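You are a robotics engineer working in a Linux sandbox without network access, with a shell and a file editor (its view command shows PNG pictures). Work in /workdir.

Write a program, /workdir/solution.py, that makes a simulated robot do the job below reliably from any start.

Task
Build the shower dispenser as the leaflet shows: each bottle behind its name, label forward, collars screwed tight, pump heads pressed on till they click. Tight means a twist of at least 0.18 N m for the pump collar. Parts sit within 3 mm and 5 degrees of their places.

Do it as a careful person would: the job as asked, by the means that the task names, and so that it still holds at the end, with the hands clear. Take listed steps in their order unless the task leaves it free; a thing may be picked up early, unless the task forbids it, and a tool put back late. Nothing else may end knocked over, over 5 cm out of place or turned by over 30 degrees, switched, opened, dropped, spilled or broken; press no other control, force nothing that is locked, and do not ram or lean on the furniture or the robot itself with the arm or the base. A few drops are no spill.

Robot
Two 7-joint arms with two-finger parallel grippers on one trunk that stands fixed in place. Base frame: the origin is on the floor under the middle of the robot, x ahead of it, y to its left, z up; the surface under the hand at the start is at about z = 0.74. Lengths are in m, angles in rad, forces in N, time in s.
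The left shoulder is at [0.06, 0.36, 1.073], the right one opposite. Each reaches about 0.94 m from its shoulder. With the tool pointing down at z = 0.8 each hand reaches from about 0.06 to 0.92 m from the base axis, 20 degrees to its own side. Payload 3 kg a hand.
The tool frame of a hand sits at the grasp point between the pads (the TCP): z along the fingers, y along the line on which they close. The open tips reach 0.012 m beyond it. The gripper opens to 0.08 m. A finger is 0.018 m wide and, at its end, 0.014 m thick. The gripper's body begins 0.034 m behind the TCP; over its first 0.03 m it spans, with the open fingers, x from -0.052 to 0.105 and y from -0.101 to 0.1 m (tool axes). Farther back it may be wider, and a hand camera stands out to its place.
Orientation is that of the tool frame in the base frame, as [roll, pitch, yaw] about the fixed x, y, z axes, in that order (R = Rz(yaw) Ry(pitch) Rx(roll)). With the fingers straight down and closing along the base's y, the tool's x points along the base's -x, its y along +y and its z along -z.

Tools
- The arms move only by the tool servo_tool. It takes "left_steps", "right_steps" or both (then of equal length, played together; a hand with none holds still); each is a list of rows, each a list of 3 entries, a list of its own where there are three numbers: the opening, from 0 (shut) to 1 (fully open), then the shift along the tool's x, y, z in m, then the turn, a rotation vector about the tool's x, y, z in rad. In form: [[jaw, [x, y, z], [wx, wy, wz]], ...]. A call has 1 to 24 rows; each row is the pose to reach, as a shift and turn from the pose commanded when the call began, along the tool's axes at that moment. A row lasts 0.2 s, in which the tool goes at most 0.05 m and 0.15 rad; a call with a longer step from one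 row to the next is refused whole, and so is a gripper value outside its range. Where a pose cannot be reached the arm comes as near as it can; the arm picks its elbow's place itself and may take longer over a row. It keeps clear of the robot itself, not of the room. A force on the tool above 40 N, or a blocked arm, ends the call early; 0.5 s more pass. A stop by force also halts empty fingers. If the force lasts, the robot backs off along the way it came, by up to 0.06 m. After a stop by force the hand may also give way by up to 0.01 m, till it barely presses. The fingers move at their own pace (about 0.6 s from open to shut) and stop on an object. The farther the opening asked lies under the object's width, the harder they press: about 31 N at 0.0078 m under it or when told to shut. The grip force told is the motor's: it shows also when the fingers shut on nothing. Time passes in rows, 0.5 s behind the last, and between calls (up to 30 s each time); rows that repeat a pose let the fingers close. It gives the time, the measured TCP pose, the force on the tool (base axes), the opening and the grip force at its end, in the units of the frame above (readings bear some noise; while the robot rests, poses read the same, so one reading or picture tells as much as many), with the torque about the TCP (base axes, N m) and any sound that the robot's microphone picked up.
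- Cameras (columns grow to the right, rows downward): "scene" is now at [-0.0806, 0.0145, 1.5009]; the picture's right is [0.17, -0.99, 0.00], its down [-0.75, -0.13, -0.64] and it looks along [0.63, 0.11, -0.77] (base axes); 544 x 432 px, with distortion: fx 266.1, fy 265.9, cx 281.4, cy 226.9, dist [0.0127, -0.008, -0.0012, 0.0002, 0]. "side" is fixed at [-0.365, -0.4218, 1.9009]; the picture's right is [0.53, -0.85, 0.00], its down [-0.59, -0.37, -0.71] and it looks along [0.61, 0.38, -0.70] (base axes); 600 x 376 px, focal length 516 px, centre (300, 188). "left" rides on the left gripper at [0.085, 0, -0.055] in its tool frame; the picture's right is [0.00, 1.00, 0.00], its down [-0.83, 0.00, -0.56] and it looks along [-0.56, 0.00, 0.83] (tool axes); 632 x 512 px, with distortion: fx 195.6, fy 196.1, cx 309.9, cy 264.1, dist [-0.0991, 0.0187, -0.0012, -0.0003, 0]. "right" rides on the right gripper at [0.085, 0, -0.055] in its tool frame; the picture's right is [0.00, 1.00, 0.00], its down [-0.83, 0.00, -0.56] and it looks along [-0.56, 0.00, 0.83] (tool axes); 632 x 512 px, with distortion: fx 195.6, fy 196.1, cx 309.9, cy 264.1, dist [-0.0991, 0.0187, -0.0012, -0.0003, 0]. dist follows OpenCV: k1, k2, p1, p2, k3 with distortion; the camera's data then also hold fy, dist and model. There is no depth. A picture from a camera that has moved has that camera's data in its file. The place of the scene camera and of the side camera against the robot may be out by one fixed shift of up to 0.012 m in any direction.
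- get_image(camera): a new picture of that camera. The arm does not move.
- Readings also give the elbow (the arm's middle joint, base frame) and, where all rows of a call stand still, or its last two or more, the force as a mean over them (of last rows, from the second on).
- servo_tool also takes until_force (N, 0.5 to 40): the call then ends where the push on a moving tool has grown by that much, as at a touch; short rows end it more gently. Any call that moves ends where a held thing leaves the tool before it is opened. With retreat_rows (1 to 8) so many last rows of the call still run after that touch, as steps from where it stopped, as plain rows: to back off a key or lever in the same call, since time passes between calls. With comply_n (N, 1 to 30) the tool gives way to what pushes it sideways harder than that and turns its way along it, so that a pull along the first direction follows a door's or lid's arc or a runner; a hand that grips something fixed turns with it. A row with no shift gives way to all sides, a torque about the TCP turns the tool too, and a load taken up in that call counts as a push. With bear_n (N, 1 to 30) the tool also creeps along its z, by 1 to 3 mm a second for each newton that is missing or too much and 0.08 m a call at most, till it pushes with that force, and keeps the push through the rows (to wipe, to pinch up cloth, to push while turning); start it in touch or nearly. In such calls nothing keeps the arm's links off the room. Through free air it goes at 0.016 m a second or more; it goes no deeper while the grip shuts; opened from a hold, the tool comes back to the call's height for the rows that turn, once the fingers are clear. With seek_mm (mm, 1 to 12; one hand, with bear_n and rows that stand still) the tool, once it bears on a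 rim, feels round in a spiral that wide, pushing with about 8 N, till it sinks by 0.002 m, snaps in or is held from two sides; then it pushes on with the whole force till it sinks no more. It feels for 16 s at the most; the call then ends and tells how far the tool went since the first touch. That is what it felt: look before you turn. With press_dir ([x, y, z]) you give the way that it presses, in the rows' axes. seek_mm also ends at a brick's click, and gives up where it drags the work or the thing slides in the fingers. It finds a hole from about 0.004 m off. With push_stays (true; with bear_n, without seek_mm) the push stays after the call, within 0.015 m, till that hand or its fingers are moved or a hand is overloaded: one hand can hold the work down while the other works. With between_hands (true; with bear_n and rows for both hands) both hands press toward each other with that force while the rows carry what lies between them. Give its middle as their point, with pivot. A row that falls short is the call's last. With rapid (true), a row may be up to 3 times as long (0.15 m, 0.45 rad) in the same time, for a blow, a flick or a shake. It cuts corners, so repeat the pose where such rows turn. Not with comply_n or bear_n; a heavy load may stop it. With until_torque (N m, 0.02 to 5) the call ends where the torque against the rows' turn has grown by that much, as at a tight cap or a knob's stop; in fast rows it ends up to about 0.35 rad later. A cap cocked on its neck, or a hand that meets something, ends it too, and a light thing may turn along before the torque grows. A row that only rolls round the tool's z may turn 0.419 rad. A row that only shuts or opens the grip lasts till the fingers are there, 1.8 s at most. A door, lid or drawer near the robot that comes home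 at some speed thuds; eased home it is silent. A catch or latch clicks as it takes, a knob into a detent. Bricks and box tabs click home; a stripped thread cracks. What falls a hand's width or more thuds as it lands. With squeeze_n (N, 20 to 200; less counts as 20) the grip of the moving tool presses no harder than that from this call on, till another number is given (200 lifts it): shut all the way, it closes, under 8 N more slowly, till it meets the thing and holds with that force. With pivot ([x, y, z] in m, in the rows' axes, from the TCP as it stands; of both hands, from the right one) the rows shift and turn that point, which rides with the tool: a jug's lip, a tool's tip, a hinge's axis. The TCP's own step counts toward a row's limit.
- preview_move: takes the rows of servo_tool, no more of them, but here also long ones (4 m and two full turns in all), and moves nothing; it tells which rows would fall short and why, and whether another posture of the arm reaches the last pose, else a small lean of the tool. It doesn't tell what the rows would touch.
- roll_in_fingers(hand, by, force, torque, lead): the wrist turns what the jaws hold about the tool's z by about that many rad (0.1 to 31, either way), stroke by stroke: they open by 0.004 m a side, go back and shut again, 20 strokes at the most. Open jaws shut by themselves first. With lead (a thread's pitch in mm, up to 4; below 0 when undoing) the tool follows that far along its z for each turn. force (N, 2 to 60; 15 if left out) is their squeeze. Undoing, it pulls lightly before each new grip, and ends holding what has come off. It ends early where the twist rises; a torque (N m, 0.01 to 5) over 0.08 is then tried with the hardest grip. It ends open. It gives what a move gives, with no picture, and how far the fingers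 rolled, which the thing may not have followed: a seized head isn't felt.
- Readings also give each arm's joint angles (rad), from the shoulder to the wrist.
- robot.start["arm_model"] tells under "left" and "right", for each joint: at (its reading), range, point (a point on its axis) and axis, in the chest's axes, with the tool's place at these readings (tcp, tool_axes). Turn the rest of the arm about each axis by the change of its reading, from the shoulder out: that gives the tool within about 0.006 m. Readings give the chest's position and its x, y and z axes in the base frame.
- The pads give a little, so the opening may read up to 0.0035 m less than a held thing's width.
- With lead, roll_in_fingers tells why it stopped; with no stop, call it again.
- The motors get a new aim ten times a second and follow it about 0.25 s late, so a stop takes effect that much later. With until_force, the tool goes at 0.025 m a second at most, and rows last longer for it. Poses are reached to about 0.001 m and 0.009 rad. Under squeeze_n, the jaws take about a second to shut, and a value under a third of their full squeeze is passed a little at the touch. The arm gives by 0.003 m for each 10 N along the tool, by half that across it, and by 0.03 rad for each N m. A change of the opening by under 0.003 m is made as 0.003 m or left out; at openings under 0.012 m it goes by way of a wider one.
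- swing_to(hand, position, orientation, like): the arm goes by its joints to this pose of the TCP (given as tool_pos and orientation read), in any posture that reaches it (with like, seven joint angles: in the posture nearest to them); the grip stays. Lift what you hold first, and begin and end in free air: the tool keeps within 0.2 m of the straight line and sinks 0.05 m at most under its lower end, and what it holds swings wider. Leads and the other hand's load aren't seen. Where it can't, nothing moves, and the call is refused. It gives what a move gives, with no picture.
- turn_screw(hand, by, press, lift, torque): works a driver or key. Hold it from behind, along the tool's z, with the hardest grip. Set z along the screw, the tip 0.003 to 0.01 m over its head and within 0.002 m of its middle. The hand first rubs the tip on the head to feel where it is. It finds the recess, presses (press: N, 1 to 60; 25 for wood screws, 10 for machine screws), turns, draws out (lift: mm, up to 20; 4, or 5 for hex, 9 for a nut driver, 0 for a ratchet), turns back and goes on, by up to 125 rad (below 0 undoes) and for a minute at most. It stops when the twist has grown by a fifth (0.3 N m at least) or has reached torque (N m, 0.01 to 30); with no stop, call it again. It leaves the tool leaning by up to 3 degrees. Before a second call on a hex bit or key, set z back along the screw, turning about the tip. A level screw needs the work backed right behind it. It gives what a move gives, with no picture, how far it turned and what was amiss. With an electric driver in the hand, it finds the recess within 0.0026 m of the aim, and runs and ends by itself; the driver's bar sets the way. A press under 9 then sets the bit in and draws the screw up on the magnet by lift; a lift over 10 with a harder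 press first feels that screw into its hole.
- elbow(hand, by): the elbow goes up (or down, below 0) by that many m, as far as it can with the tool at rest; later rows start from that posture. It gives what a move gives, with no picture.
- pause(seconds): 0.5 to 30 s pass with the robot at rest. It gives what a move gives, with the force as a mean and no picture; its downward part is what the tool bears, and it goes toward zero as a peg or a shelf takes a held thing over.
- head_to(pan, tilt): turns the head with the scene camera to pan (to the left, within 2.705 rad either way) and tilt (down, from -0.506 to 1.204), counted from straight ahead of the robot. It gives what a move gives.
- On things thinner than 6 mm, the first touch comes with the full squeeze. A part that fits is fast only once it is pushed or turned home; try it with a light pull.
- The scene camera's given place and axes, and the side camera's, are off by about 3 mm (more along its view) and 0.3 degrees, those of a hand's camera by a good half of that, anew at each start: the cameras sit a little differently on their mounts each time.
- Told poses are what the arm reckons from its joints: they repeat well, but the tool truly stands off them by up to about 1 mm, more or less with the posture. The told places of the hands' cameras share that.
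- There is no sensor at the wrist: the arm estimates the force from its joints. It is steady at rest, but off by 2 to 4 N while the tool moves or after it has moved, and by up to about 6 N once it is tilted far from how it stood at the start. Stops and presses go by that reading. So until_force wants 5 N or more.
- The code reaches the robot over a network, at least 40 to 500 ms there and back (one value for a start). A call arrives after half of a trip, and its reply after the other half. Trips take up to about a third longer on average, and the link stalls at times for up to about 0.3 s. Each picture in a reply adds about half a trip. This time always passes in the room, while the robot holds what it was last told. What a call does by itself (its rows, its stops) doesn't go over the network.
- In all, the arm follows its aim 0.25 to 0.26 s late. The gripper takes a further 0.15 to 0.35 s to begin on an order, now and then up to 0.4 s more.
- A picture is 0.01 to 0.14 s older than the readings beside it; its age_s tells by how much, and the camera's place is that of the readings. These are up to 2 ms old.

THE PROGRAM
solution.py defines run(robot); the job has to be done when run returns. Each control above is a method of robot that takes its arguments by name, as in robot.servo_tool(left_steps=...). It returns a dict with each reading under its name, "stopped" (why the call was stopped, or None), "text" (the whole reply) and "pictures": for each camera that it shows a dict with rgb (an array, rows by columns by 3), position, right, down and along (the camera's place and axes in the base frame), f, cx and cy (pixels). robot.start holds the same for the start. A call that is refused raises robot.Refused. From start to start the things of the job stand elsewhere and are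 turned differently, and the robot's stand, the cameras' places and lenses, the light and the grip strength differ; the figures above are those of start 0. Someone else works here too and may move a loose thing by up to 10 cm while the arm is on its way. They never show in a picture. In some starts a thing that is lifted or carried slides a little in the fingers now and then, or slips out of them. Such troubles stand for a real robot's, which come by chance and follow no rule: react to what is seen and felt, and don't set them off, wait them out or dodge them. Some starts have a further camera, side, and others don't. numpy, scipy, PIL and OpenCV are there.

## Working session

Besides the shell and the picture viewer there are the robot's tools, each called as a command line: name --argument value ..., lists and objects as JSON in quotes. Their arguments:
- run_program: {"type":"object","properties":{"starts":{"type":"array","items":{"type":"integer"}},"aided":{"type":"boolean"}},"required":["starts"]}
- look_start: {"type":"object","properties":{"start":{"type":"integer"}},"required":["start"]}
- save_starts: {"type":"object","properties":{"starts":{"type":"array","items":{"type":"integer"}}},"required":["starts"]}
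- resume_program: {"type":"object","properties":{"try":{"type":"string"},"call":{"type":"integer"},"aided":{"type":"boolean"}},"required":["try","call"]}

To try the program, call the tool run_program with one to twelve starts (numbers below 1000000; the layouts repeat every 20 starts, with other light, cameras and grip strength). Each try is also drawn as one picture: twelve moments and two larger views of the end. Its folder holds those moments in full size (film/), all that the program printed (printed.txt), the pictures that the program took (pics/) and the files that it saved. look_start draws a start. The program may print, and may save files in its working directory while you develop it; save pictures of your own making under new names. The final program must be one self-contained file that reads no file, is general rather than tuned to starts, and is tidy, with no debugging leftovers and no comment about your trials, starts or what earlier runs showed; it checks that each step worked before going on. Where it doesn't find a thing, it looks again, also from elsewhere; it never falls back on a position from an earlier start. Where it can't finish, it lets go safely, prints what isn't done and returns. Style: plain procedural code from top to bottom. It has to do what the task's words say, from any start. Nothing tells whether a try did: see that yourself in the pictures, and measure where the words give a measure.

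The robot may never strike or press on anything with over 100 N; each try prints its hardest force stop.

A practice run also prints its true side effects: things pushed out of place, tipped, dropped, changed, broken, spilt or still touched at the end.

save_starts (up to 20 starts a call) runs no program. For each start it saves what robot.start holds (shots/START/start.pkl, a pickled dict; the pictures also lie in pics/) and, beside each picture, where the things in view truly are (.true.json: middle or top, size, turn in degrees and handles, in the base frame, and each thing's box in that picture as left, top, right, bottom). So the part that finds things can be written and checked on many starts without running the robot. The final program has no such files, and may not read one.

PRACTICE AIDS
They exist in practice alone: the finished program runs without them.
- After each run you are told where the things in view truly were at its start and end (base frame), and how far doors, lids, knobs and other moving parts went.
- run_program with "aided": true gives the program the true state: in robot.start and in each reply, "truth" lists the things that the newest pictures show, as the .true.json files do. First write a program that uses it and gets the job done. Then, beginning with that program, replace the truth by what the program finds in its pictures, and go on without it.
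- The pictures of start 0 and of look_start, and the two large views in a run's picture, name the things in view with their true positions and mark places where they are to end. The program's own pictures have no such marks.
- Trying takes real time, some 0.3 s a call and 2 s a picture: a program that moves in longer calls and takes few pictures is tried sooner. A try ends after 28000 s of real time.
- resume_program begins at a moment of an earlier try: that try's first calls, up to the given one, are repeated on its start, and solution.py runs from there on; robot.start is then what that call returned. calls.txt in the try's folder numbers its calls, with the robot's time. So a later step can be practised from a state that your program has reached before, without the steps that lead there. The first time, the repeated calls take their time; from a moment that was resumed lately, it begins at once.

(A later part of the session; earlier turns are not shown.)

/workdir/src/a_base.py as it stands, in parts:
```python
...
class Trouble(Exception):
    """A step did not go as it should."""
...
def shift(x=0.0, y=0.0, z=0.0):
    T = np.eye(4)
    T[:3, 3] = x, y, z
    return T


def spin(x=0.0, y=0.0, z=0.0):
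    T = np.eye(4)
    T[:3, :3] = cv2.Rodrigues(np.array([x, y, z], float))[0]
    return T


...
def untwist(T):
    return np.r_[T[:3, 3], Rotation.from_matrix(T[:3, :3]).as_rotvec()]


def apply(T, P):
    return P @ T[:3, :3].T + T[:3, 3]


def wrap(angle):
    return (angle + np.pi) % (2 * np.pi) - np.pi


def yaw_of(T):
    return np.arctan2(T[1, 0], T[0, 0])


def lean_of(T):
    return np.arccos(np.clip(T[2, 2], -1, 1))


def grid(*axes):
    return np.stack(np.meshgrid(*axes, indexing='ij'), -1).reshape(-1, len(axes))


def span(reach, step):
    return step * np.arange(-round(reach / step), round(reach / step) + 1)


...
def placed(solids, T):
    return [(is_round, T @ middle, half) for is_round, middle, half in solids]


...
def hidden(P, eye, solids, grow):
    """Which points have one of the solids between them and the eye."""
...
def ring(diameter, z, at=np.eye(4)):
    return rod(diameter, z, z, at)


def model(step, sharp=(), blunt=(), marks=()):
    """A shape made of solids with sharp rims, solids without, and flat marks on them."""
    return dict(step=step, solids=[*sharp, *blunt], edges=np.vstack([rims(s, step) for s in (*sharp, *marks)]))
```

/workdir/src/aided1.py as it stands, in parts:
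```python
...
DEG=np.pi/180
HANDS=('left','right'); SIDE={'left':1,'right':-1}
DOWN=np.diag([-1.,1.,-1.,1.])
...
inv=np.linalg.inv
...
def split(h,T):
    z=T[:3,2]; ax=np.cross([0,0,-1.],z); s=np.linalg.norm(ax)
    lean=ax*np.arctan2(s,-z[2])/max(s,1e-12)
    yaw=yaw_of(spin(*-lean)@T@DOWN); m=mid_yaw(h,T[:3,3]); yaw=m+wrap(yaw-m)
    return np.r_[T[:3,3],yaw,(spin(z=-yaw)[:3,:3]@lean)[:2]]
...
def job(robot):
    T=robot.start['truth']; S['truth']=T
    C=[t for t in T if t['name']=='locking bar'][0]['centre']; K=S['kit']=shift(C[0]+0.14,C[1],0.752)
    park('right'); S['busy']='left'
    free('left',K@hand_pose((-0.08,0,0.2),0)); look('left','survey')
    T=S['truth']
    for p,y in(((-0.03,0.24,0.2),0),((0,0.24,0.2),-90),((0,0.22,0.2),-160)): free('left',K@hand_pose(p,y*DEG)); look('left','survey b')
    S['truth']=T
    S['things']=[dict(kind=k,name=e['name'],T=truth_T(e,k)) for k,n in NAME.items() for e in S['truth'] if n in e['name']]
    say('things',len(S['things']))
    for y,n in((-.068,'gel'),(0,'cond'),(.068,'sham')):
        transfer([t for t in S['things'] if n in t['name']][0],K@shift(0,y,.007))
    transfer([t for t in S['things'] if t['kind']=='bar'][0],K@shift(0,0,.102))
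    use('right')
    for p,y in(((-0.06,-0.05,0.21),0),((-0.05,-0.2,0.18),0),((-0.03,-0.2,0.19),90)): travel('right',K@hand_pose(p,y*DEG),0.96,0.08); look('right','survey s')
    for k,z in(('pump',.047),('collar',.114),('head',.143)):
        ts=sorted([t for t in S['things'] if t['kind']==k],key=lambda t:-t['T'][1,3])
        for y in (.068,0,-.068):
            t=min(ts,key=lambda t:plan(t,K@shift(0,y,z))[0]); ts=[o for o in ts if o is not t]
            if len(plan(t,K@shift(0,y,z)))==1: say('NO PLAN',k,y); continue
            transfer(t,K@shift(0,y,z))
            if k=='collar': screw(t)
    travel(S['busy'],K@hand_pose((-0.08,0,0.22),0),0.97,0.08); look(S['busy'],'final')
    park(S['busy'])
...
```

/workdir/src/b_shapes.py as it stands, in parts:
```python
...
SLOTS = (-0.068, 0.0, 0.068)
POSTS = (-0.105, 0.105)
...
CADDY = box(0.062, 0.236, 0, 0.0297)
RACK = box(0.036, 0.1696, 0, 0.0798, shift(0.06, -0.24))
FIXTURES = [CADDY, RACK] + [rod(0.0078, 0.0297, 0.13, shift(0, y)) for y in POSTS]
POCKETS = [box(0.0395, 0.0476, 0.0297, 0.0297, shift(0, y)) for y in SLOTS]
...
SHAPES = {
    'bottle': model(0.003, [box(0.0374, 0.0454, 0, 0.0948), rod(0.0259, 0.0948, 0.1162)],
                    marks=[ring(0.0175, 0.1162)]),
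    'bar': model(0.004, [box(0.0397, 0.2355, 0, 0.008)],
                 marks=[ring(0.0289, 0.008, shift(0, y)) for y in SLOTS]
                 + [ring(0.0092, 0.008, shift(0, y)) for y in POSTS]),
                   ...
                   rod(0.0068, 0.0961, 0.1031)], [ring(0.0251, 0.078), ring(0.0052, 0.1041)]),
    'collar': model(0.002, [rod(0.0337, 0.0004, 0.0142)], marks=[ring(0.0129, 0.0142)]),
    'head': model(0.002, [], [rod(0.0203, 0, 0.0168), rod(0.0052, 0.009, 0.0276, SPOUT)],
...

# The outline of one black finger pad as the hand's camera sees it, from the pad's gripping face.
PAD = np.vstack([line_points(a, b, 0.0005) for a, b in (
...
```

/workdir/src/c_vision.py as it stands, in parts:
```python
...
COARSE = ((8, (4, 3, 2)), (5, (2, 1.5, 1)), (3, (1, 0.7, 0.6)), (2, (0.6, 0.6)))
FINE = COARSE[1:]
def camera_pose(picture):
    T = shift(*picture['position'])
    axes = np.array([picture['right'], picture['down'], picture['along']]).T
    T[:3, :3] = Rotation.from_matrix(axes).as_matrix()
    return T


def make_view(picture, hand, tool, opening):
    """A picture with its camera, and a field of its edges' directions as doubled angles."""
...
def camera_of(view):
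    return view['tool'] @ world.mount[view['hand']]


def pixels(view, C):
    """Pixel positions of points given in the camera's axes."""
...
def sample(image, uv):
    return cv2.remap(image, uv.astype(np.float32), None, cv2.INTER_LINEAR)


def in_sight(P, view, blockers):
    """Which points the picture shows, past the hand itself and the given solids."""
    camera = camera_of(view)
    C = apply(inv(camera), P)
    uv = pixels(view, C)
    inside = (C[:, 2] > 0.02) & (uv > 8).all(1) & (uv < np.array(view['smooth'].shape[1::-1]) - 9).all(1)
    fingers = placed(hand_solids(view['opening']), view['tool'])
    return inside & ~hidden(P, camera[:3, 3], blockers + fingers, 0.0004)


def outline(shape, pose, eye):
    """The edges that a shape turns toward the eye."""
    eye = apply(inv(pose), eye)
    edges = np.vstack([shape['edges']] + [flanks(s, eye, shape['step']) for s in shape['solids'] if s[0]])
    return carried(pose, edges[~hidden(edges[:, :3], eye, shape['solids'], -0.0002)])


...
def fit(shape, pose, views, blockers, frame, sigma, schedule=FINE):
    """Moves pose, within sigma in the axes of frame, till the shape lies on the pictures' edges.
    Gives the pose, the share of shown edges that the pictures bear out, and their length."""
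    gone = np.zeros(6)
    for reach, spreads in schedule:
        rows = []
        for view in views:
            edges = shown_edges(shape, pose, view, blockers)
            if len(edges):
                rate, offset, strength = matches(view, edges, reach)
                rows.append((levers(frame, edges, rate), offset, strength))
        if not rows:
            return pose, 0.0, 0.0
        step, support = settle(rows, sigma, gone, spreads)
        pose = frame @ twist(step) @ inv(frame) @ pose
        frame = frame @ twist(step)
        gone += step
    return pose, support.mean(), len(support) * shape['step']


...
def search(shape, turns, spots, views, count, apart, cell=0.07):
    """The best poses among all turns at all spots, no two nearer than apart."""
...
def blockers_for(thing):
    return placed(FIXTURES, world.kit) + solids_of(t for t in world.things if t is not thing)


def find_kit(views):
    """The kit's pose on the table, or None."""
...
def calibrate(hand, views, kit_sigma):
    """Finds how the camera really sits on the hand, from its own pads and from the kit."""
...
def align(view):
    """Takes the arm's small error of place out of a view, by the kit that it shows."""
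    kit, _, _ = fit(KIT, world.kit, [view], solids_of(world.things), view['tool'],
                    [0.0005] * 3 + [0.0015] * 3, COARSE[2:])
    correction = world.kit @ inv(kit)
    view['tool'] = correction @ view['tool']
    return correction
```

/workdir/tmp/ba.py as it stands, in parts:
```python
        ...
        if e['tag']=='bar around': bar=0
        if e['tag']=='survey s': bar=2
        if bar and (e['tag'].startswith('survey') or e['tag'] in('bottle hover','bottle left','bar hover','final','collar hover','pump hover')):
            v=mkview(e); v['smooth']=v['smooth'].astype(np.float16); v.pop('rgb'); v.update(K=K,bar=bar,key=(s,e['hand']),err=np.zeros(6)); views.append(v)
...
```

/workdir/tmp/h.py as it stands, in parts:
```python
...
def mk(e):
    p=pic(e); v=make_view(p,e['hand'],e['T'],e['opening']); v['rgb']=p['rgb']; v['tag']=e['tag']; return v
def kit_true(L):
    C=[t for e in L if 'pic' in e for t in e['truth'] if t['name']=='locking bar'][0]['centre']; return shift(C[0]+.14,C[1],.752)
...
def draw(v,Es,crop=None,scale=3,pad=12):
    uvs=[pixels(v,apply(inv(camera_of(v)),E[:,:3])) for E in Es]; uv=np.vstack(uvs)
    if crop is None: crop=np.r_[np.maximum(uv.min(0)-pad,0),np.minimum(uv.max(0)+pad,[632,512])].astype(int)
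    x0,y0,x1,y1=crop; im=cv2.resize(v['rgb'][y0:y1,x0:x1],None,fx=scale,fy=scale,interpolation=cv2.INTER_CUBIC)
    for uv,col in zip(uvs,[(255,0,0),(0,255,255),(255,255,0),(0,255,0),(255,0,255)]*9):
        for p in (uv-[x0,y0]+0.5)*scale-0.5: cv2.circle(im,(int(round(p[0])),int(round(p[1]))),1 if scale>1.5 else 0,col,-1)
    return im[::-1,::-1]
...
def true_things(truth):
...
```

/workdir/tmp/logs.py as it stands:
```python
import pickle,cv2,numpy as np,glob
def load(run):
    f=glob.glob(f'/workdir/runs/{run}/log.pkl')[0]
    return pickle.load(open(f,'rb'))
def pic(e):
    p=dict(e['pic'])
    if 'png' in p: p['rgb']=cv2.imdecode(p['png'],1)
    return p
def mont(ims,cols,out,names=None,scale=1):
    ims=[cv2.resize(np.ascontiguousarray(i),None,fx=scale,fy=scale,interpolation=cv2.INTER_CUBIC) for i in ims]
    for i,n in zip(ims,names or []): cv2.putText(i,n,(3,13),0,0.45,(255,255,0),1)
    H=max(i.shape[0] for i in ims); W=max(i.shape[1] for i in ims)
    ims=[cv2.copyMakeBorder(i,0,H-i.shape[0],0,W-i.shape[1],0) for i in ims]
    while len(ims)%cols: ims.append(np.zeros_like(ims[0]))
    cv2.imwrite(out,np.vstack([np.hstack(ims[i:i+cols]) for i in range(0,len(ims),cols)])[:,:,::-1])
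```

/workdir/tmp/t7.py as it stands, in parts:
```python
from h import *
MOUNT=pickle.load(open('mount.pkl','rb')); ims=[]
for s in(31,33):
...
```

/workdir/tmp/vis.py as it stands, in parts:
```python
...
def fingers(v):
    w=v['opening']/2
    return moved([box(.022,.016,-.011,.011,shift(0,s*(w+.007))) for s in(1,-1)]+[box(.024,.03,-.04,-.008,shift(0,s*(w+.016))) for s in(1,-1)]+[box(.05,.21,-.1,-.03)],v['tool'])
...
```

View /workdir/tmp/a.png

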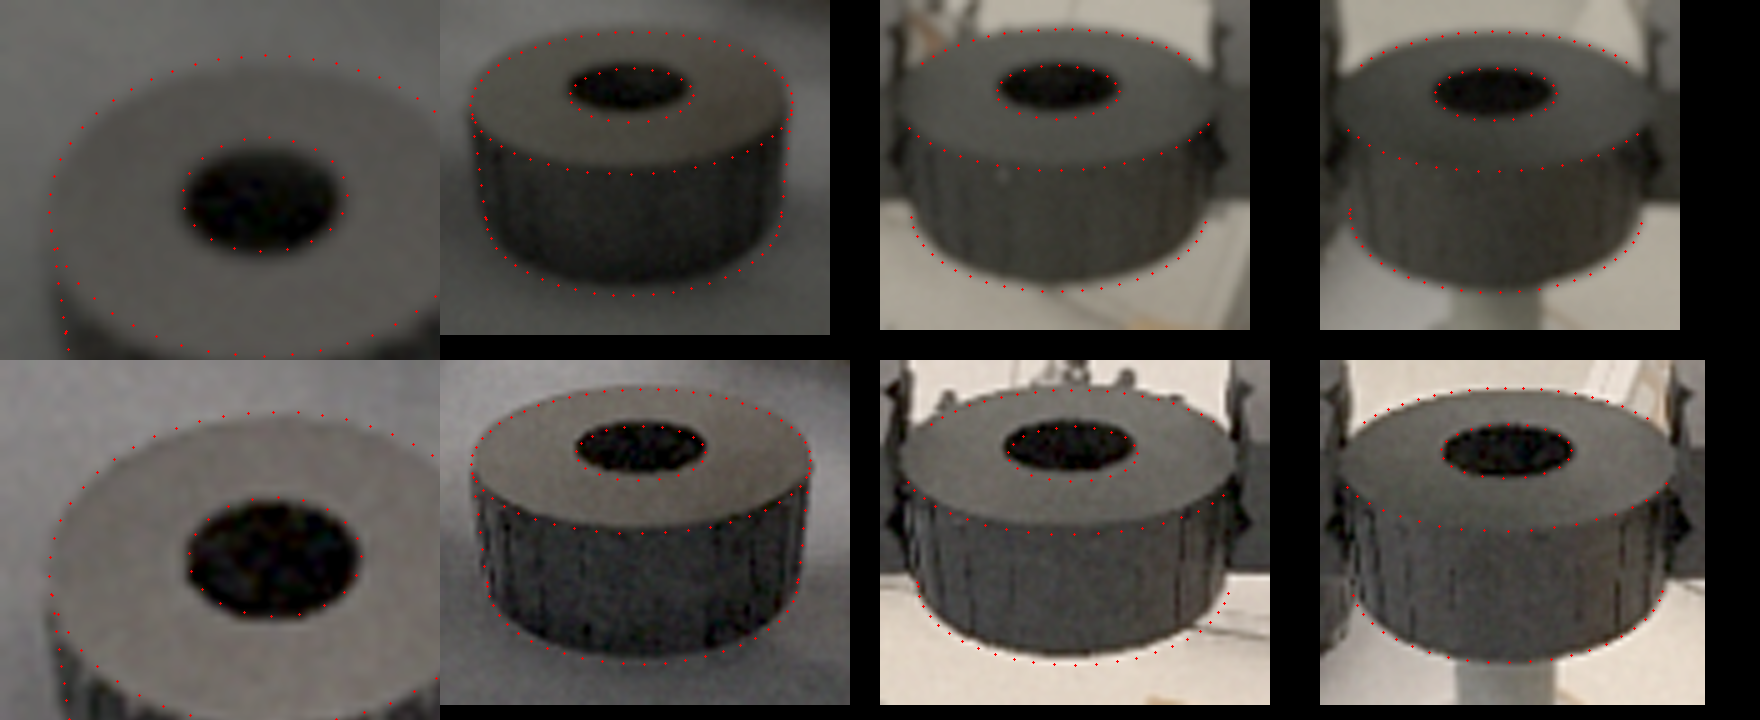

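```bash
cd /workdir/tmp; python - <<'E'
s=open('/workdir/src/b_shapes.py').read()
s=s.replace("model(0.002, [rod(0.0337, 0.0004, 0.0142)], marks=[ring(0.0129, 0.0142)]),","model(0.002, [], [rod(0.034, 0.0008, 0.0138)],\n                    [ring(0.0332, 0.0003), ring(0.0334, 0.0143), ring(0.0129, 0.0143)]),")
open('/workdir/src/b_shapes.py','w').write(s)
E
cat > t10.py <<'E'
from h import *
A={}
for s in (28,29,31,32,33,34,35,37,40):
    L=load(f'013_start{s}'); prev=None
    for e in L:
        if 'pic' not in e: continue
        err=np.r_[e['T'][:3,3]-e['aim'][:3,3],Rotation.from_matrix(e['T'][:3,:3]@e['aim'][:3,:3].T).as_rotvec()]*1000
        tag=e['tag'].split()[-1]
        if tag in('around','near'): A.setdefault(e['tag'],[]).append(np.r_[prev,err])
        prev=err
for k,x in A.items():
    x=np.array(x); print(k,'mean',x[:,6:].mean(0),'sd',x[:,6:].std(0),'change mean',(x[:,6:]-x[:,:6]).mean(0)[:3],'sd',(x[:,6:]-x[:,:6]).std(0))
E
python t10.py; for s in 31 33 35; do grep -E "stroke|SCREW|grip|down|pressed" ../runs/013_start$s/log.txt | tail -n 48 | cut -c1-150 | grep -E "SCREW|open|pressed|down" ; echo; done | head -70
```

```text
bottle around mean [-0.07  0.06 -0.07 -0.96 -0.28  0.16] sd [0.21 0.24 0.36 1.63 1.62 1.9 ] change mean [0.09 0.11 0.  ] sd [0.27 0.27 0.42 0.55 0.37 1.76]
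bottle near mean [-0.06 -0.05  0.04 -0.72 -0.1  -0.26] sd [0.36 0.32 0.38 1.36 1.56 2.15] change mean [ 0.01 -0.14  0.09] sd [0.37 0.5  0.3  1.02 0.58 1.19]
bar around mean [-0.01 -0.04  0.01 -1.   -0.66 -0.96] sd [0.43 0.28 0.3  1.76 1.27 2.3 ] change mean [ 0.01  0.19 -0.08] sd [0.43 0.31 0.35 0.   0.   0.63]
bar near mean [-0.01 -0.08 -0.08 -1.11 -0.66 -1.29] sd [0.47 0.4  0.42 1.37 1.27 2.19] change mean [ 0.01  0.01 -0.07] sd [0.29 0.4  0.23 0.   0.   0.63]
pump around mean [-0.01  0.01  0.05  0.03 -1.09  0.58] sd [0.34 0.4  0.28 1.94 2.   2.13] change mean [ 0.07 -0.13  0.12] sd [0.22 0.3  0.27 0.27 0.32 0.69]
pump near mean [-0.13 -0.01 -0.14  0.27 -0.73  0.51] sd [0.43 0.24 0.25 2.01 1.68 1.79] change mean [0.03 0.06 0.01] sd [0.29 0.36 0.31 0.43 0.96 0.63]
collar around mean [ 0.05 -0.12  0.09 -0.6  -0.77  0.31] sd [0.37 0.33 0.48 2.07 1.92 2.28] change mean [ 0.07 -0.17  0.12] sd [0.37 0.53 0.32 0.29 0.25 0.56]
collar near mean [-0.09  0.03  0.01 -0.24 -0.39  0.14] sd [0.41 0.26 0.49 2.11 1.47 1.89] change mean [ 0.02  0.19 -0.04] sd [0.25 0.5  0.48 0.51 0.29 0.72]
head around mean [-0.06  0.08 -0.08  0.29 -0.23  0.02] sd [0.28 0.37 0.61 2.11 1.49 2.37] change mean [ 0.01  0.07 -0.03] sd [0.38 0.3  0.36 0.   0.   0.52]
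head near mean [-0.12  0.1  -0.06  0.04 -0.26 -0.68] sd [0.43 0.38 0.57 1.43 1.43 2.46] change mean [-0.04  0.13 -0.08] sd [0.26 0.4  0.49 0.04 0.   0.45]
99 down True dz -0.4 [-0.3, -0.8, -2.3]
132 down True dz -0.5 [-1.3, 1.9, -0.1]
179 down True dz 0.1 [-2.3, 1.5, -0.3]
211 down True dz 0.4 [-1.4, 0.9, 0.8]
242 down True dz 0.4 [-1.1, 3.3, -0.2]
275 down True dz 18.1 [-1.0, 2.2, -0.1]
281 SCREW left -147.74467162505695 -32.74467162505693
354   stroke 690 -0.1 -0.1 -0.09 open -0.08 -0.08 [1.1, 0.2, -1.2] 30.0 ([0.66, 0.168, 0.873], -44.0, 0, [0.866, 0.88])
370   stroke 805 0.19 0.08 0.05 open -0.22 -0.22 [-0.4, -1.3, -1.0] 32.5 ([0.66, 0.168, 0.873], -90.0, 0, [0.866, 0.88])
388   stroke 920 0.39 0.36 0.35 open 0.13 0.12 [0.7, 2.4, -1.1] 31.2 ([0.66, 0.168, 0.873], -90.0, 0, [0.866, 0.88])
421 down True dz 16.3 [-2.2, 3.0, -1.3]
426 SCREW right -37.52382043863862 202.47617956136133
478   stroke 600 0.01 0.03 0.02 open 0.01 0.0 [-0.9, 4.0, -2.1] 30.1 ([0.661, 0.099, 0.874], 27.0, 0, [0.867, 0.881])
498   stroke 800 0.25 0.22 0.2 open -0.07 -0.05 [-0.9, 0.7, -1.7] 25.2 ([0.66, 0.1, 0.873], -111.0, 0, [0.866, 0.88])
518   stroke 1000 0.25 0.19 0.2 open -0.02 -0.01 [-1.1, 3.8, 3.2] 29.0 ([0.66, 0.1, 0.873], -120.0, 0, [0.866, 0.88])
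545 down True dz 9.0 [-1.7, 0.4, 0.4]
551 SCREW right 33.15792388467223 148.15792388467221
622   stroke 690 0.0 0.0 0.0 open -0.01 0.0 [-2.9, 2.3, -0.1] 30.0 ([0.66, 0.031, 0.873], -30.0, 0, [0.866, 0.88])
638   stroke 805 0.02 -0.01 -0.02 open -0.15 -0.15 [-2.8, 5.0, 0.8] 30.0 ([0.66, 0.032, 0.873], -80.0, 0, [0.866, 0.88])
655   stroke 920 0.26 0.21 0.25 open -0.2 -0.21 [-3.0, 4.3, 1.6] 32.9 ([0.66, 0.031, 0.873], -82.0, 0, [0.866, 0.88])
680 down True dz 5.8 [-2.8, 3.1, -1.7]
683 pressed snap dz 0.9 [-2.5, 2.5, -0.5]
712 down True dz 5.6 [-1.5, 1.3, -1.2]
714 pressed snap dz 1.7 [-1.3, 2.1, -4.0]
741 down True dz 6.9 [-1.1, 1.2, -2.2]
744 pressed snap dz 2.6 [-0.6, 3.4, -1.5]

106 down True dz -0.1 [0.8, -0.3, 2.2]
141 down True dz 0.5 [-0.4, 1.8, 1.0]
192 down True dz -0.2 [-1.4, 1.7, 1.1]
225 down True dz 0.0 [-2.1, -0.5, -0.3]
257 down True dz -0.3 [-2.5, 1.5, -0.1]
290 down True dz 5.6 [-2.0, 0.7, 1.4]
295 SCREW left -150.4206858843038 -30.420685884303794
352   stroke 600 0.03 0.03 0.01 open 0.03 0.03 [0.0, 2.0, 1.5] 23.3 ([0.71, 0.117, 0.874], 104.0, 0, [0.867, 0.881])
368   stroke 720 0.1 0.12 0.13 open 0.02 0.02 [0.4, 0.6, 0.8] 23.1 ([0.71, 0.117, 0.873], -16.0, 0, [0.866, 0.88])
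386   stroke 840 0.4 0.37 0.34 open 0.05 0.04 [-0.3, 0.0, 1.2] 21.8 ([0.71, 0.118, 0.873], -36.0, 0, [0.866, 0.88])
420 down True dz 16.9 [-0.6, 0.3, 0.5]
425 SCREW right -42.757532160876664 197.2424678391233
479   stroke 600 0.09 0.1 0.1 open 0.05 0.05 [-0.2, 1.1, -0.7] 22.7 ([0.71, 0.05, 0.874], 30.0, 0, [0.867, 0.881])
501   stroke 800 0.28 0.21 0.21 open 0.03 0.02 [0.1, 0.7, 0.9] 23.0 ([0.71, 0.05, 0.873], -104.0, 0, [0.866, 0.88])
522   stroke 1000 0.2 0.22 0.22 open -0.04 -0.04 [-0.7, 1.6, 1.9] 22.9 ([0.71, 0.05, 0.873], -118.0, 0, [0.866, 0.88])
550 down True dz 18.0 [-0.5, 1.8, 0.8]
556 SCREW right 32.75127417376695 147.75127417376694
628   stroke 690 -0.06 -0.05 -0.04 open -0.06 -0.05 [-2.7, -0.9, 0.6] 23.3 ([0.709, -0.018, 0.873], -42.0, 0, [0.866, 0.88])
646   stroke 805 0.35 0.27 0.26 open 0.04 0.03 [-0.1, 1.0, 0.2] 23.2 ([0.709, -0.018, 0.873], -87.0, 0, [0.866, 0.88])
663   stroke 920 0.35 0.28 0.28 open 0.06 0.07 [-0.6, 1.3, -0.4] 22.9 ([0.709, -0.018, 0.873], -90.0, 0, [0.866, 0.88])
690 down True dz 4.8 [-2.3, 1.4, -1.3]
694 pressed snap dz 1.2 [-1.6, 1.2, -1.5]
722 down True dz 6.0 [-1.3, 0.3, 0.1]
724 pressed None dz 4.2 [-1.5, -0.2, 1.6]
755 down True dz 5.0 [-0.9, 1.5, -0.5]
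758 pressed snap dz -2.0 [-1.3, 0.2, 0.8]

86 down True dz 0.0 [0.6, -2.4, 4.0]
122 down True dz -0.3 [1.1, -2.3, 3.2]
161 down True dz 0.2 [-1.3, 1.2, 0.5]
220 down True dz 0.0 [-0.4, 2.8, -0.8]
259 down True dz -0.6 [-0.7, 2.1, -1.1]
296 down True dz -0.1 [-2.8, 3.0, 0.2]
336 down True dz 8.5 [-2.5, 1.0, -0.2]
342 SCREW right 28.543163912972148 148.54316391297215
404   stroke 600 -0.1 -0.11 -0.11 open -0.12 -0.11 [-1.8, 1.3, -0.7] 24.9 ([0.66, 0.118, 0.874], 42.0, 0, [0.867, 0.881])
423   stroke 720 -0.04 -0.04 -0.04 open -0.12 -0.11 [-1.5, 0.9, -1.1] 25.2 ([0.66, 0.118, 0.873], -78.0, 0, [0.866, 0.88])
443   stroke 840 0.28 0.26 0.25 open -0.05 -0.05 [-0.1, 1.5, 3.6] 24.9 ([0.66, 0.118, 0.873], -104.0, 0, [0.866, 0.88])
477 down True dz 6.4 [-1.3, 2.5, 0.1]
484 SCREW right -40.65390259993848 199.3460974000615
555   stroke 800 0.31 0.26 0.21 open -0.15 -0.14 [0.2, -0.3, 2.2] 24.7 ([0.66, 0.05, 0.873], -112.0, 0, [0.866, 0.88])
578   stroke 1000 0.23 0.2 0.21 open -0.05 -0.05 [-1.9, 1.4, 2.9] 24.1 ([0.66, 0.05, 0.873], -122.0, 0, [0.866, 0.88])
612 down True dz 6.2 [-0.2, 1.9, -0.7]
```

```bash
cd /workdir/tmp; cat > t11.py <<'E'
from h import *
MOUNT=pickle.load(open('mount.pkl','rb'))
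def colours(P,view): return sample(view['smooth'],pixels(view,apply(inv(camera_of(view)),P))[None])[0]
R={}; ims=[]
for s in (28,29,31,32,33,34,35,37,40):
    L=load(f'013_start{s}'); K=world.kit=kit_true(L); world.mount=MOUNT[s]; first=True
    for e in L:
        if e.get('tag') not in('survey','survey b','bottle hover','bottle left','survey s'): continue
        world.things=true_things(e['truth']); v=mk(e); align(v); eye=camera_of(v)[:3,3]
        if first:
            first=False; out=[]
            for y in SLOTS[::-1]:
                P=apply(K,grid([-.0312],y+span(.024,.002),np.arange(.009,.022,.002))); c=np.log(np.median(colours(P,v),0)+1); out.append(c[0]-c[1])
            print(s,'plates',np.array(out))
            if s in(33,35): ims.append(draw(v,[apply(K,grid([-.0312],np.add.outer(SLOTS,[-.024,.024]).ravel(),[.009,.021]))],scale=5))
        if e['tag']=='survey s' and s==33 and len(ims)<3: ims.append(draw(v,[outline(model(.002,[box(.056,.006,0,.008,shift(-.14,y)) for y in(-.032,.032)]),K,eye)],scale=5))
        for t in world.things:
            if t.kind!='bottle': continue
            t.pose,su,_=fit(SHAPES['bottle'],t.pose,[v],blockers_for(t),t.pose,[.001,.001,.0002,1e-4,1e-4,.02])
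            for side in(-1,1):
                to=apply(inv(t.pose),eye)-[side*.019,0,.058]; cs=side*to[0]/norm(to)
                if cs<.1: continue
                P=apply(t.pose,grid([side*.019],span(.014,.002),np.arange(.022,.0881,.002)))
                m=in_sight(P,v,blockers_for(t)).reshape(15,-1)
                if m.mean()<.6: continue
                c=np.log(colours(P,v)+10).reshape(15,-1,3); n=m.sum(0); prof=(c*m[...,None]).sum(0)/np.maximum(n,1)[:,None]
                ok=n>=8; d=norm(prof[4:]-2*prof[2:-2]+prof[:-4],axis=1); ok=ok[4:]&ok[2:-2]&ok[:-4]
                if ok.sum()<15: continue
                R.setdefault((t.name.split()[1],side,'steep' if cs<.25 else 'good'),[]).append(d[ok].mean())
for k in sorted(R): print(k,len(R[k]),np.percentile(R[k],[0,5,25,50,75,95,100]).round(3)*100)
mont(ims,2,'a.png')
E
python t11.py
```

```text
28 plates [ 0.4   0.08 -0.22]
29 plates [ 0.36  0.05 -0.27]
31 plates [ 0.43  0.1  -0.3 ]
32 plates [ 0.42  0.08 -0.35]
33 plates [ 0.33  0.03 -0.34]
34 plates [ 0.36  0.07 -0.26]
35 plates [ 0.56  0.22 -0.08]
37 plates [ 0.24 -0.04 -0.33]
40 plates [ 0.37  0.08 -0.21]
('conditioner', -1, 'good') 50 [ 6.8  9.5 12.8 16.7 19.2 23.3 23.8]
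('conditioner', -1, 'steep') 30 [0.9 1.4 1.9 3.8 5.  6.5 7.4]
('shampoo', -1, 'good') 37 [14.2 16.  19.1 21.9 28.3 37.6 39. ]
('shampoo', -1, 'steep') 18 [ 8.4  9.3 10.1 11.2 13.  15.6 16.1]
('shampoo', 1, 'good') 11 [0.6 0.6 0.7 1.2 1.6 2.7 2.8]
('shampoo', 1, 'steep') 15 [0.4 0.4 0.5 0.6 0.8 1.1 1.2]
('shower', -1, 'good') 31 [13.4 16.  24.5 27.  33.1 40.5 40.9]
('shower', -1, 'steep') 39 [ 2.   2.9  5.5  8.1 12.5 17.9 22.1]
('shower', 1, 'good') 4 [1.  1.1 1.3 1.7 2.2 2.4 2.5]
('shower', 1, 'steep') 7 [0.4 0.4 0.4 0.7 1.3 1.4 1.4]
```

View /workdir/tmp/a.png

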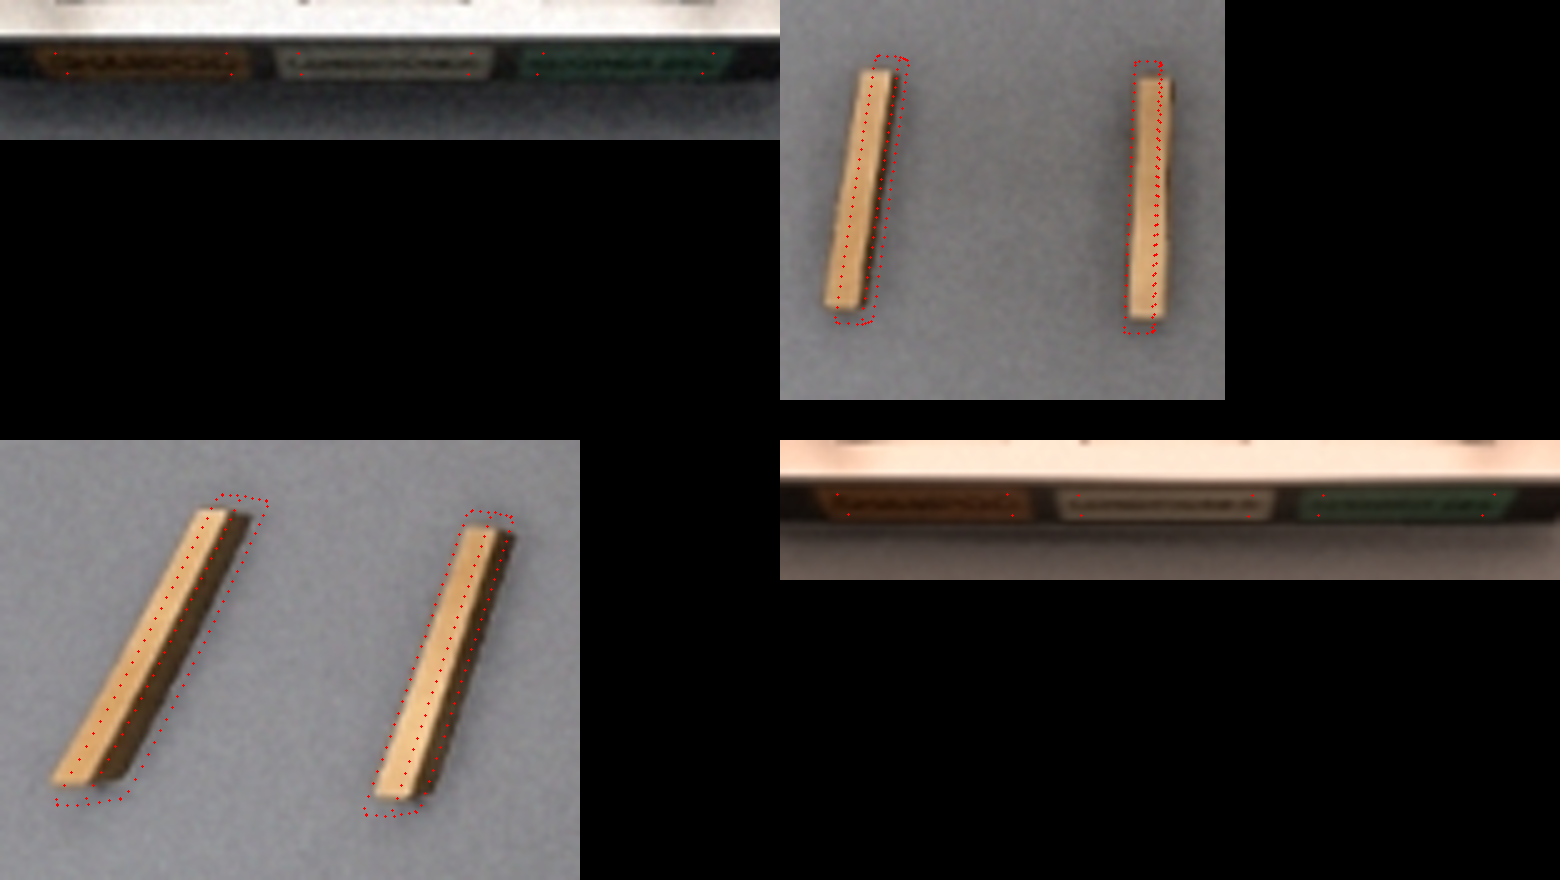

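```bash
cd /workdir/src; python - <<'E'
s=open('b_shapes.py').read()
s=s.replace("FIXTURES = [CADDY, RACK] + [rod(0.0078, 0.0297, 0.13, shift(0, y)) for y in POSTS]",
"""LEAFLET = box(0.4, 1.2, 0, 0.3, shift(0.42))
FIXTURES = ([CADDY, RACK] + [rod(0.0078, 0.0297, 0.13, shift(0, y)) for y in POSTS]
            + [box(0.05, 0.007, 0, 0.008, shift(-0.14, y)) for y in (-0.034, 0.034)])""")
s=s.replace("# The outline of one black",'''# How each kind of part is handled.
#   width: across the grip           tips: heights of the finger tips over the part's foot
#   ways: turns of the hand about the part (None: any)
#   alike: turns after which the part looks the same (None: any)
#   seat: height of its foot in the dispenser, over the board
#   above: how far over its seat it is lined up     slack: how far over it it may be let go
KINDS = {
    'bottle': SimpleNamespace(width=0.026, tips=[0.097], ways=None, alike=[0], seat=0.007, above=0.03, slack=0.004),
    'bar': SimpleNamespace(width=0.04, tips=[-0.005, 0.0015], ways=[90, 270], alike=[0, 180], seat=0.102,
                           above=0.035, slack=0.005),
    'pump': SimpleNamespace(width=0.012, tips=[0.08], ways=None, alike=None, seat=0.047, above=0.084, slack=0.005),
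    'collar': SimpleNamespace(width=0.034, tips=[0.002], ways=None, alike=None, seat=0.12, above=0.036, slack=0.005),
    'head': SimpleNamespace(width=0.0204, tips=[0.002], ways=[0, 180], alike=[0], seat=0.143, above=0.015,
                            slack=0.007),
}
SCREWED_SEAT = 0.114

# Where parts are kept in the kit, and how they lie once they have fallen over.
STORES = {'bar': [shift(-0.14, 0, 0.008)], 'pump': [shift(0.06, y, 0.004) for y in (-0.18, -0.24, -0.3)]}
LYING = {
    'bottle': [shift(z=0.019) @ spin(y=90 * DEG) @ shift(z=-0.055), shift(z=0.023) @ spin(x=90 * DEG) @ shift(z=-0.055)],
    'pump': [shift(z=0.0125) @ spin(y=82.5 * DEG) @ shift(z=-0.077)],
}

# The outline of one black''')
s+='''

def shell(x0, x1, y0, y1, z0, z1, step):
    """Points on the sides and the leading face of a block in the tool frame."""
    P = grid(*[np.linspace(a, b, int((b - a) / step) + 2) for a, b in ((x0, x1), (y0, y1), (z0, z1))])
    return P[np.isin(P[:, 0], (x0, x1)) | np.isin(P[:, 1], (y0, y1)) | (P[:, 2] == z1)]


PALM = np.vstack([shell(-0.024, 0.024, -0.104, 0.104, -0.1, -0.034, 0.01),
                  shell(-0.033, 0.033, -0.035, 0.035, -0.115, -0.08, 0.012),
                  shell(-0.045, 0.045, -0.045, 0.045, -0.2, -0.115, 0.02),
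                  shell(-0.053, -0.03, -0.017, 0.017, -0.086, -0.044, 0.012),
                  shell(0.06, 0.113, -0.015, 0.015, -0.087, -0.05, 0.01)])
FINGER = np.vstack([grid(np.linspace(-0.009, 0.009, 5), np.linspace(0, 0.014 + 0.26 * (0.012 - z), 4), [z])
                    for z in np.linspace(0.012, -0.034, 10)])


def hand_points(opening):
    finger = FINGER + [0, opening / 2, 0]
    return np.vstack([PALM, finger, finger * [1, -1, 1]])
'''
open('b_shapes.py','w').write(s)
s=open('c_vision.py').read()
s=s.replace("""    Gives the pose, the share of shown edges that the pictures bear out, and their length.\"\"\"""","""    Gives the pose, the share of the shown edges that the pictures bear out, and how much of the
    shape they show, 1 being about one whole view.\"\"\"""")
s=s.replace("return pose, support.mean(), len(support) * shape['step']","return pose, support.mean(), len(support) / len(outline(shape, pose, camera_of(view)[:3, 3]))")
s=s.replace('''def in_sight(''','''def colours(view, P):
    return sample(view['smooth'], pixels(view, apply(inv(camera_of(view)), P))[None])[0]


def in_sight(''')
open('c_vision.py','w').write(s)
E
cat > d_parts.py <<'E'


# ---------------------------------------------------------------- the parts in pictures

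SURE = 0.42


def redness(P, views, blockers):
    """How much redder than green the pictures are at these points."""
    seen = [colours(view, P)[in_sight(P, view, blockers)] for view in views]
    red, green, _ = np.log(np.median(np.vstack(seen + [np.ones((1, 3))]), 0) + 1)
    return red - green


def bottle_hue(pose, views, blockers):
    body = apply(pose, grid(span(0.012, 0.012), span(0.015, 0.015), [0.01, 0.025, 0.085, 0.09]))
    board = apply(world.kit, grid(np.arange(-0.17, 0.12, 0.02), span(0.32, 0.02), [0]))
    own = placed(SHAPES['bottle']['solids'], pose)
    return redness(body, views, blockers) - redness(board, views, blockers + own)


def read_label(bottle, view):
    """Weighs which broad face bears the print, and turns the bottle's frame to have it at -x."""
    eye = apply(inv(bottle.pose), camera_of(view)[:3, 3]) - [0, 0, 0.058]
    side = np.sign(eye[0])
    facing = (abs(eye[0]) - 0.019) / norm(eye)
    face = apply(bottle.pose, grid([side * 0.019], span(0.014, 0.002), np.arange(0.022, 0.089, 0.002)))
    seen = in_sight(face, view, blockers_for(bottle)).reshape(15, -1)
    count = seen.sum(0)
    shade = np.log(colours(view, face) + 10).reshape(15, -1, 3)
    profile = (shade * seen[..., None]).sum(0) / np.maximum(count, 1)[:, None]
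    usable = np.minimum(np.minimum(count[4:], count[2:-2]), count[:-4]) >= 8
    if facing < 0.25 or usable.sum() < 15:
        return
    print_marks = norm(profile[4:] - 2 * profile[2:-2] + profile[:-4], axis=1)[usable].mean()
    bottle.label_weight -= side * facing * np.clip(np.log(print_marks / 0.045), -1, 1)
    if bottle.label_weight < 0:
        bottle.pose = bottle.pose @ spin(z=np.pi)
        bottle.label_weight *= -1


def fit_resting(thing, pose, views, schedule=FINE, height=0.0001):
    """Fits a part that stands or lies still near pose."""
    shape = SHAPES[thing.kind]
    lean = 0.03 if lean_of(pose) > 10 * DEG or thing.kind == 'bar' else 0.004
    if lean > 0.01:
        height = max(height, 0.001)
    middle = apply(pose, shape['edges'][:, :3].mean(0))
    return fit(shape, pose, views, blockers_for(thing), shift(*middle),
               [0.004, 0.004, height, lean, lean, 0.2], schedule)


def overlaps(thing, pose):
    """Whether the part at pose would take up the room of another."""
    for _, middle, half in placed(SHAPES[thing.kind]['solids'], pose):
        core = apply(middle, grid(*[np.linspace(-0.6, 0.6, 3)] * 3) * half)
        for other in world.things:
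            if other is not thing and other.slot is None:
                if hidden(core, core[0] + 1e-7, [], 0).any() or within(core, solids_of([other])):
                    return True
    return False


def within(P, solids):
    return any((np.abs(apply(inv(middle), P)) < 0.8 * half).all(1).any() for _, middle, half in solids)


def recognise(thing, guesses, views):
    """Gives the part the guessed pose that the pictures bear out best, if any."""
    best = (SURE, None)
    for guess in guesses:
        pose, support, shown = fit_resting(thing, guess, views, COARSE)
        if support <= best[0] or shown < 0.55 or overlaps(thing, pose):
            continue
        if thing.hue is not None:
            hue = bottle_hue(pose, views, blockers_for(thing))
            if min((t for t in world.things if t.hue is not None), key=lambda t: abs(t.hue - hue)) is not thing:
                continue
        best = (support, pose)
    thing.pose = best[1]
    return thing.pose is not None


def ground_spots(centre, reach):
    """A fine grid of the free places on the board and the table round a point."""
    spots = grid(np.arange(-0.26, 0.2, 0.004), span(0.44, 0.004), [0])
    spots[(np.abs(spots[:, 0] + 0.03) > 0.16) | (np.abs(spots[:, 1]) > 0.35), 2] = -0.012
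    for _, middle, half in (CADDY, RACK):
        spots = spots[(np.abs(spots - middle[:3, 3])[:, :2] > half[:2]).any(1)]
    spots = apply(world.kit, spots)
    return spots[norm(spots[:, :2] - centre[:2], axis=1) < reach]


def guesses_on_ground(kind, rests, views, centre, reach):
    """The likeliest poses of a part in one of the given rests, turned any way."""
    upright = len(rests) == 1 and lean_of(rests[0]) == 0
    step = {'bar': 4, 'collar': 360}.get(kind, 15 if upright else 8)
    yaws = np.arange(0, 180 if upright and kind in ('bar', 'bottle') else 360, step) * DEG
    spots = ground_spots(centre, reach)
    if not len(spots):
        return []
    return [pose for rest in rests
            for pose in search(SHAPES[kind], [spin(z=yaw) @ rest for yaw in yaws], spots, views, 8, 0.012)]


def locate(things, views, centre, reach):
    """Looks for parts of one kind where they are kept, then standing, then lying within reach of centre."""
    kind = things[0].kind
    standing = [] if kind == 'pump' else [np.eye(4)] + [shift(z=0.008)] * (kind == 'bar')
    for rests in [None] + [[rest] for rest in standing] + [LYING.get(kind, [])]:
        missing = [t for t in things if t.pose is None]
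        if not missing:
            break
        if rests is None:
            guesses = [world.kit @ store for store in STORES.get(kind, [])]
        else:
            guesses = guesses_on_ground(kind, rests, views, centre, reach)
        for thing in missing:
            if recognise(thing, guesses, views) and kind == 'bottle':
                thing.label_weight = 0
                for view in views:
                    read_label(thing, view)


def grip_frame(tool, pose):
    """A frame on the part's axis between the pads: y along their closing line, z along the axis."""
    y, axis = tool[:3, 1], pose[:3, 2]
    x = np.cross(y, axis) / norm(np.cross(y, axis))
    frame = shift(*(pose[:3, 3] + axis * ((tool[:3, 3] - pose[:3, 3]) @ axis)))
    frame[:3, :3] = np.array([x, y, np.cross(x, y)]).T
    return frame


def fit_held(thing, view):
    """The pose of the part in the fingers: as it was gripped, unless a slid one fits clearly better."""
    shape, blockers = SHAPES[thing.kind], blockers_for(thing)
    frame = grip_frame(view['tool'], thing.pose)
    swivels = thing.kind in ('bottle', 'head')
    gripped = fit(shape, thing.pose, [view], blockers, frame,
                  [0.0004, 0.0002, 0.0002, 0.006, 0.006, 0.05 if swivels else 0.003])
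    about_grip = [shift(*-frame[:3, 3]) @ frame @ spin(y=pitch) @ spin(z=yaw) @ inv(frame) @ thing.pose
                  for pitch in span(21 * DEG, 3 * DEG) for yaw in span(30 * DEG * swivels, 6 * DEG)]
    spots = apply(frame, grid(span(0.007, 0.001), [0], np.arange(-0.011, 0.004, 0.001)))
    slid = max((fit(shape, guess, [view], blockers, grip_frame(view['tool'], guess),
                    [0.002, 0.0003, 0.002, 0.008, 0.06, 0.1 if swivels else 0.003])
                for guess in [thing.pose] + search(shape, about_grip, spots, [view], 3, 0.002)),
               key=lambda f: f[1])
    pose, support, _ = slid if slid[1] > gripped[1] + 0.06 else gripped
    if support < 0.33:
        raise Trouble(f'the {thing.kind} is not seen in the fingers')
    return pose
E
cat > e_plan.py <<'E'


# ---------------------------------------------------------------- reach, room and grasps

def shoulder(hand):
    return np.array([0.06, 0.36 * SIDE[hand], 1.073])


def bearing(hand, point):
    x, y, _ = point - shoulder(hand)
    return np.arctan2(y, x)


def easy_yaw(hand, point):
    """The hand's turn that leaves the last joint in the middle of its range."""
    return bearing(hand, point) - SIDE[hand] * 45 * DEG


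def hand_pose(point, yaw, tilt=0.0):
    """Fingers down; at yaw 0 they close along y, with the camera on the robot's side."""
    return shift(*point) @ spin(z=yaw) @ spin(y=tilt) @ DOWN


def split(hand, T):
    """Position, yaw and lean of a tool pose, such that blending them keeps the wrist in its range."""
    axis = np.cross([0, 0, -1], T[:3, 2])
    lean = axis * np.arctan2(norm(axis), -T[2, 2]) / max(norm(axis), 1e-12)
    easy = easy_yaw(hand, T[:3, 3])
    yaw = easy + wrap(yaw_of(spin(*-lean) @ T @ DOWN) - easy)
    return np.r_[T[:3, 3], yaw, apply(spin(z=-yaw), lean)[:2]]


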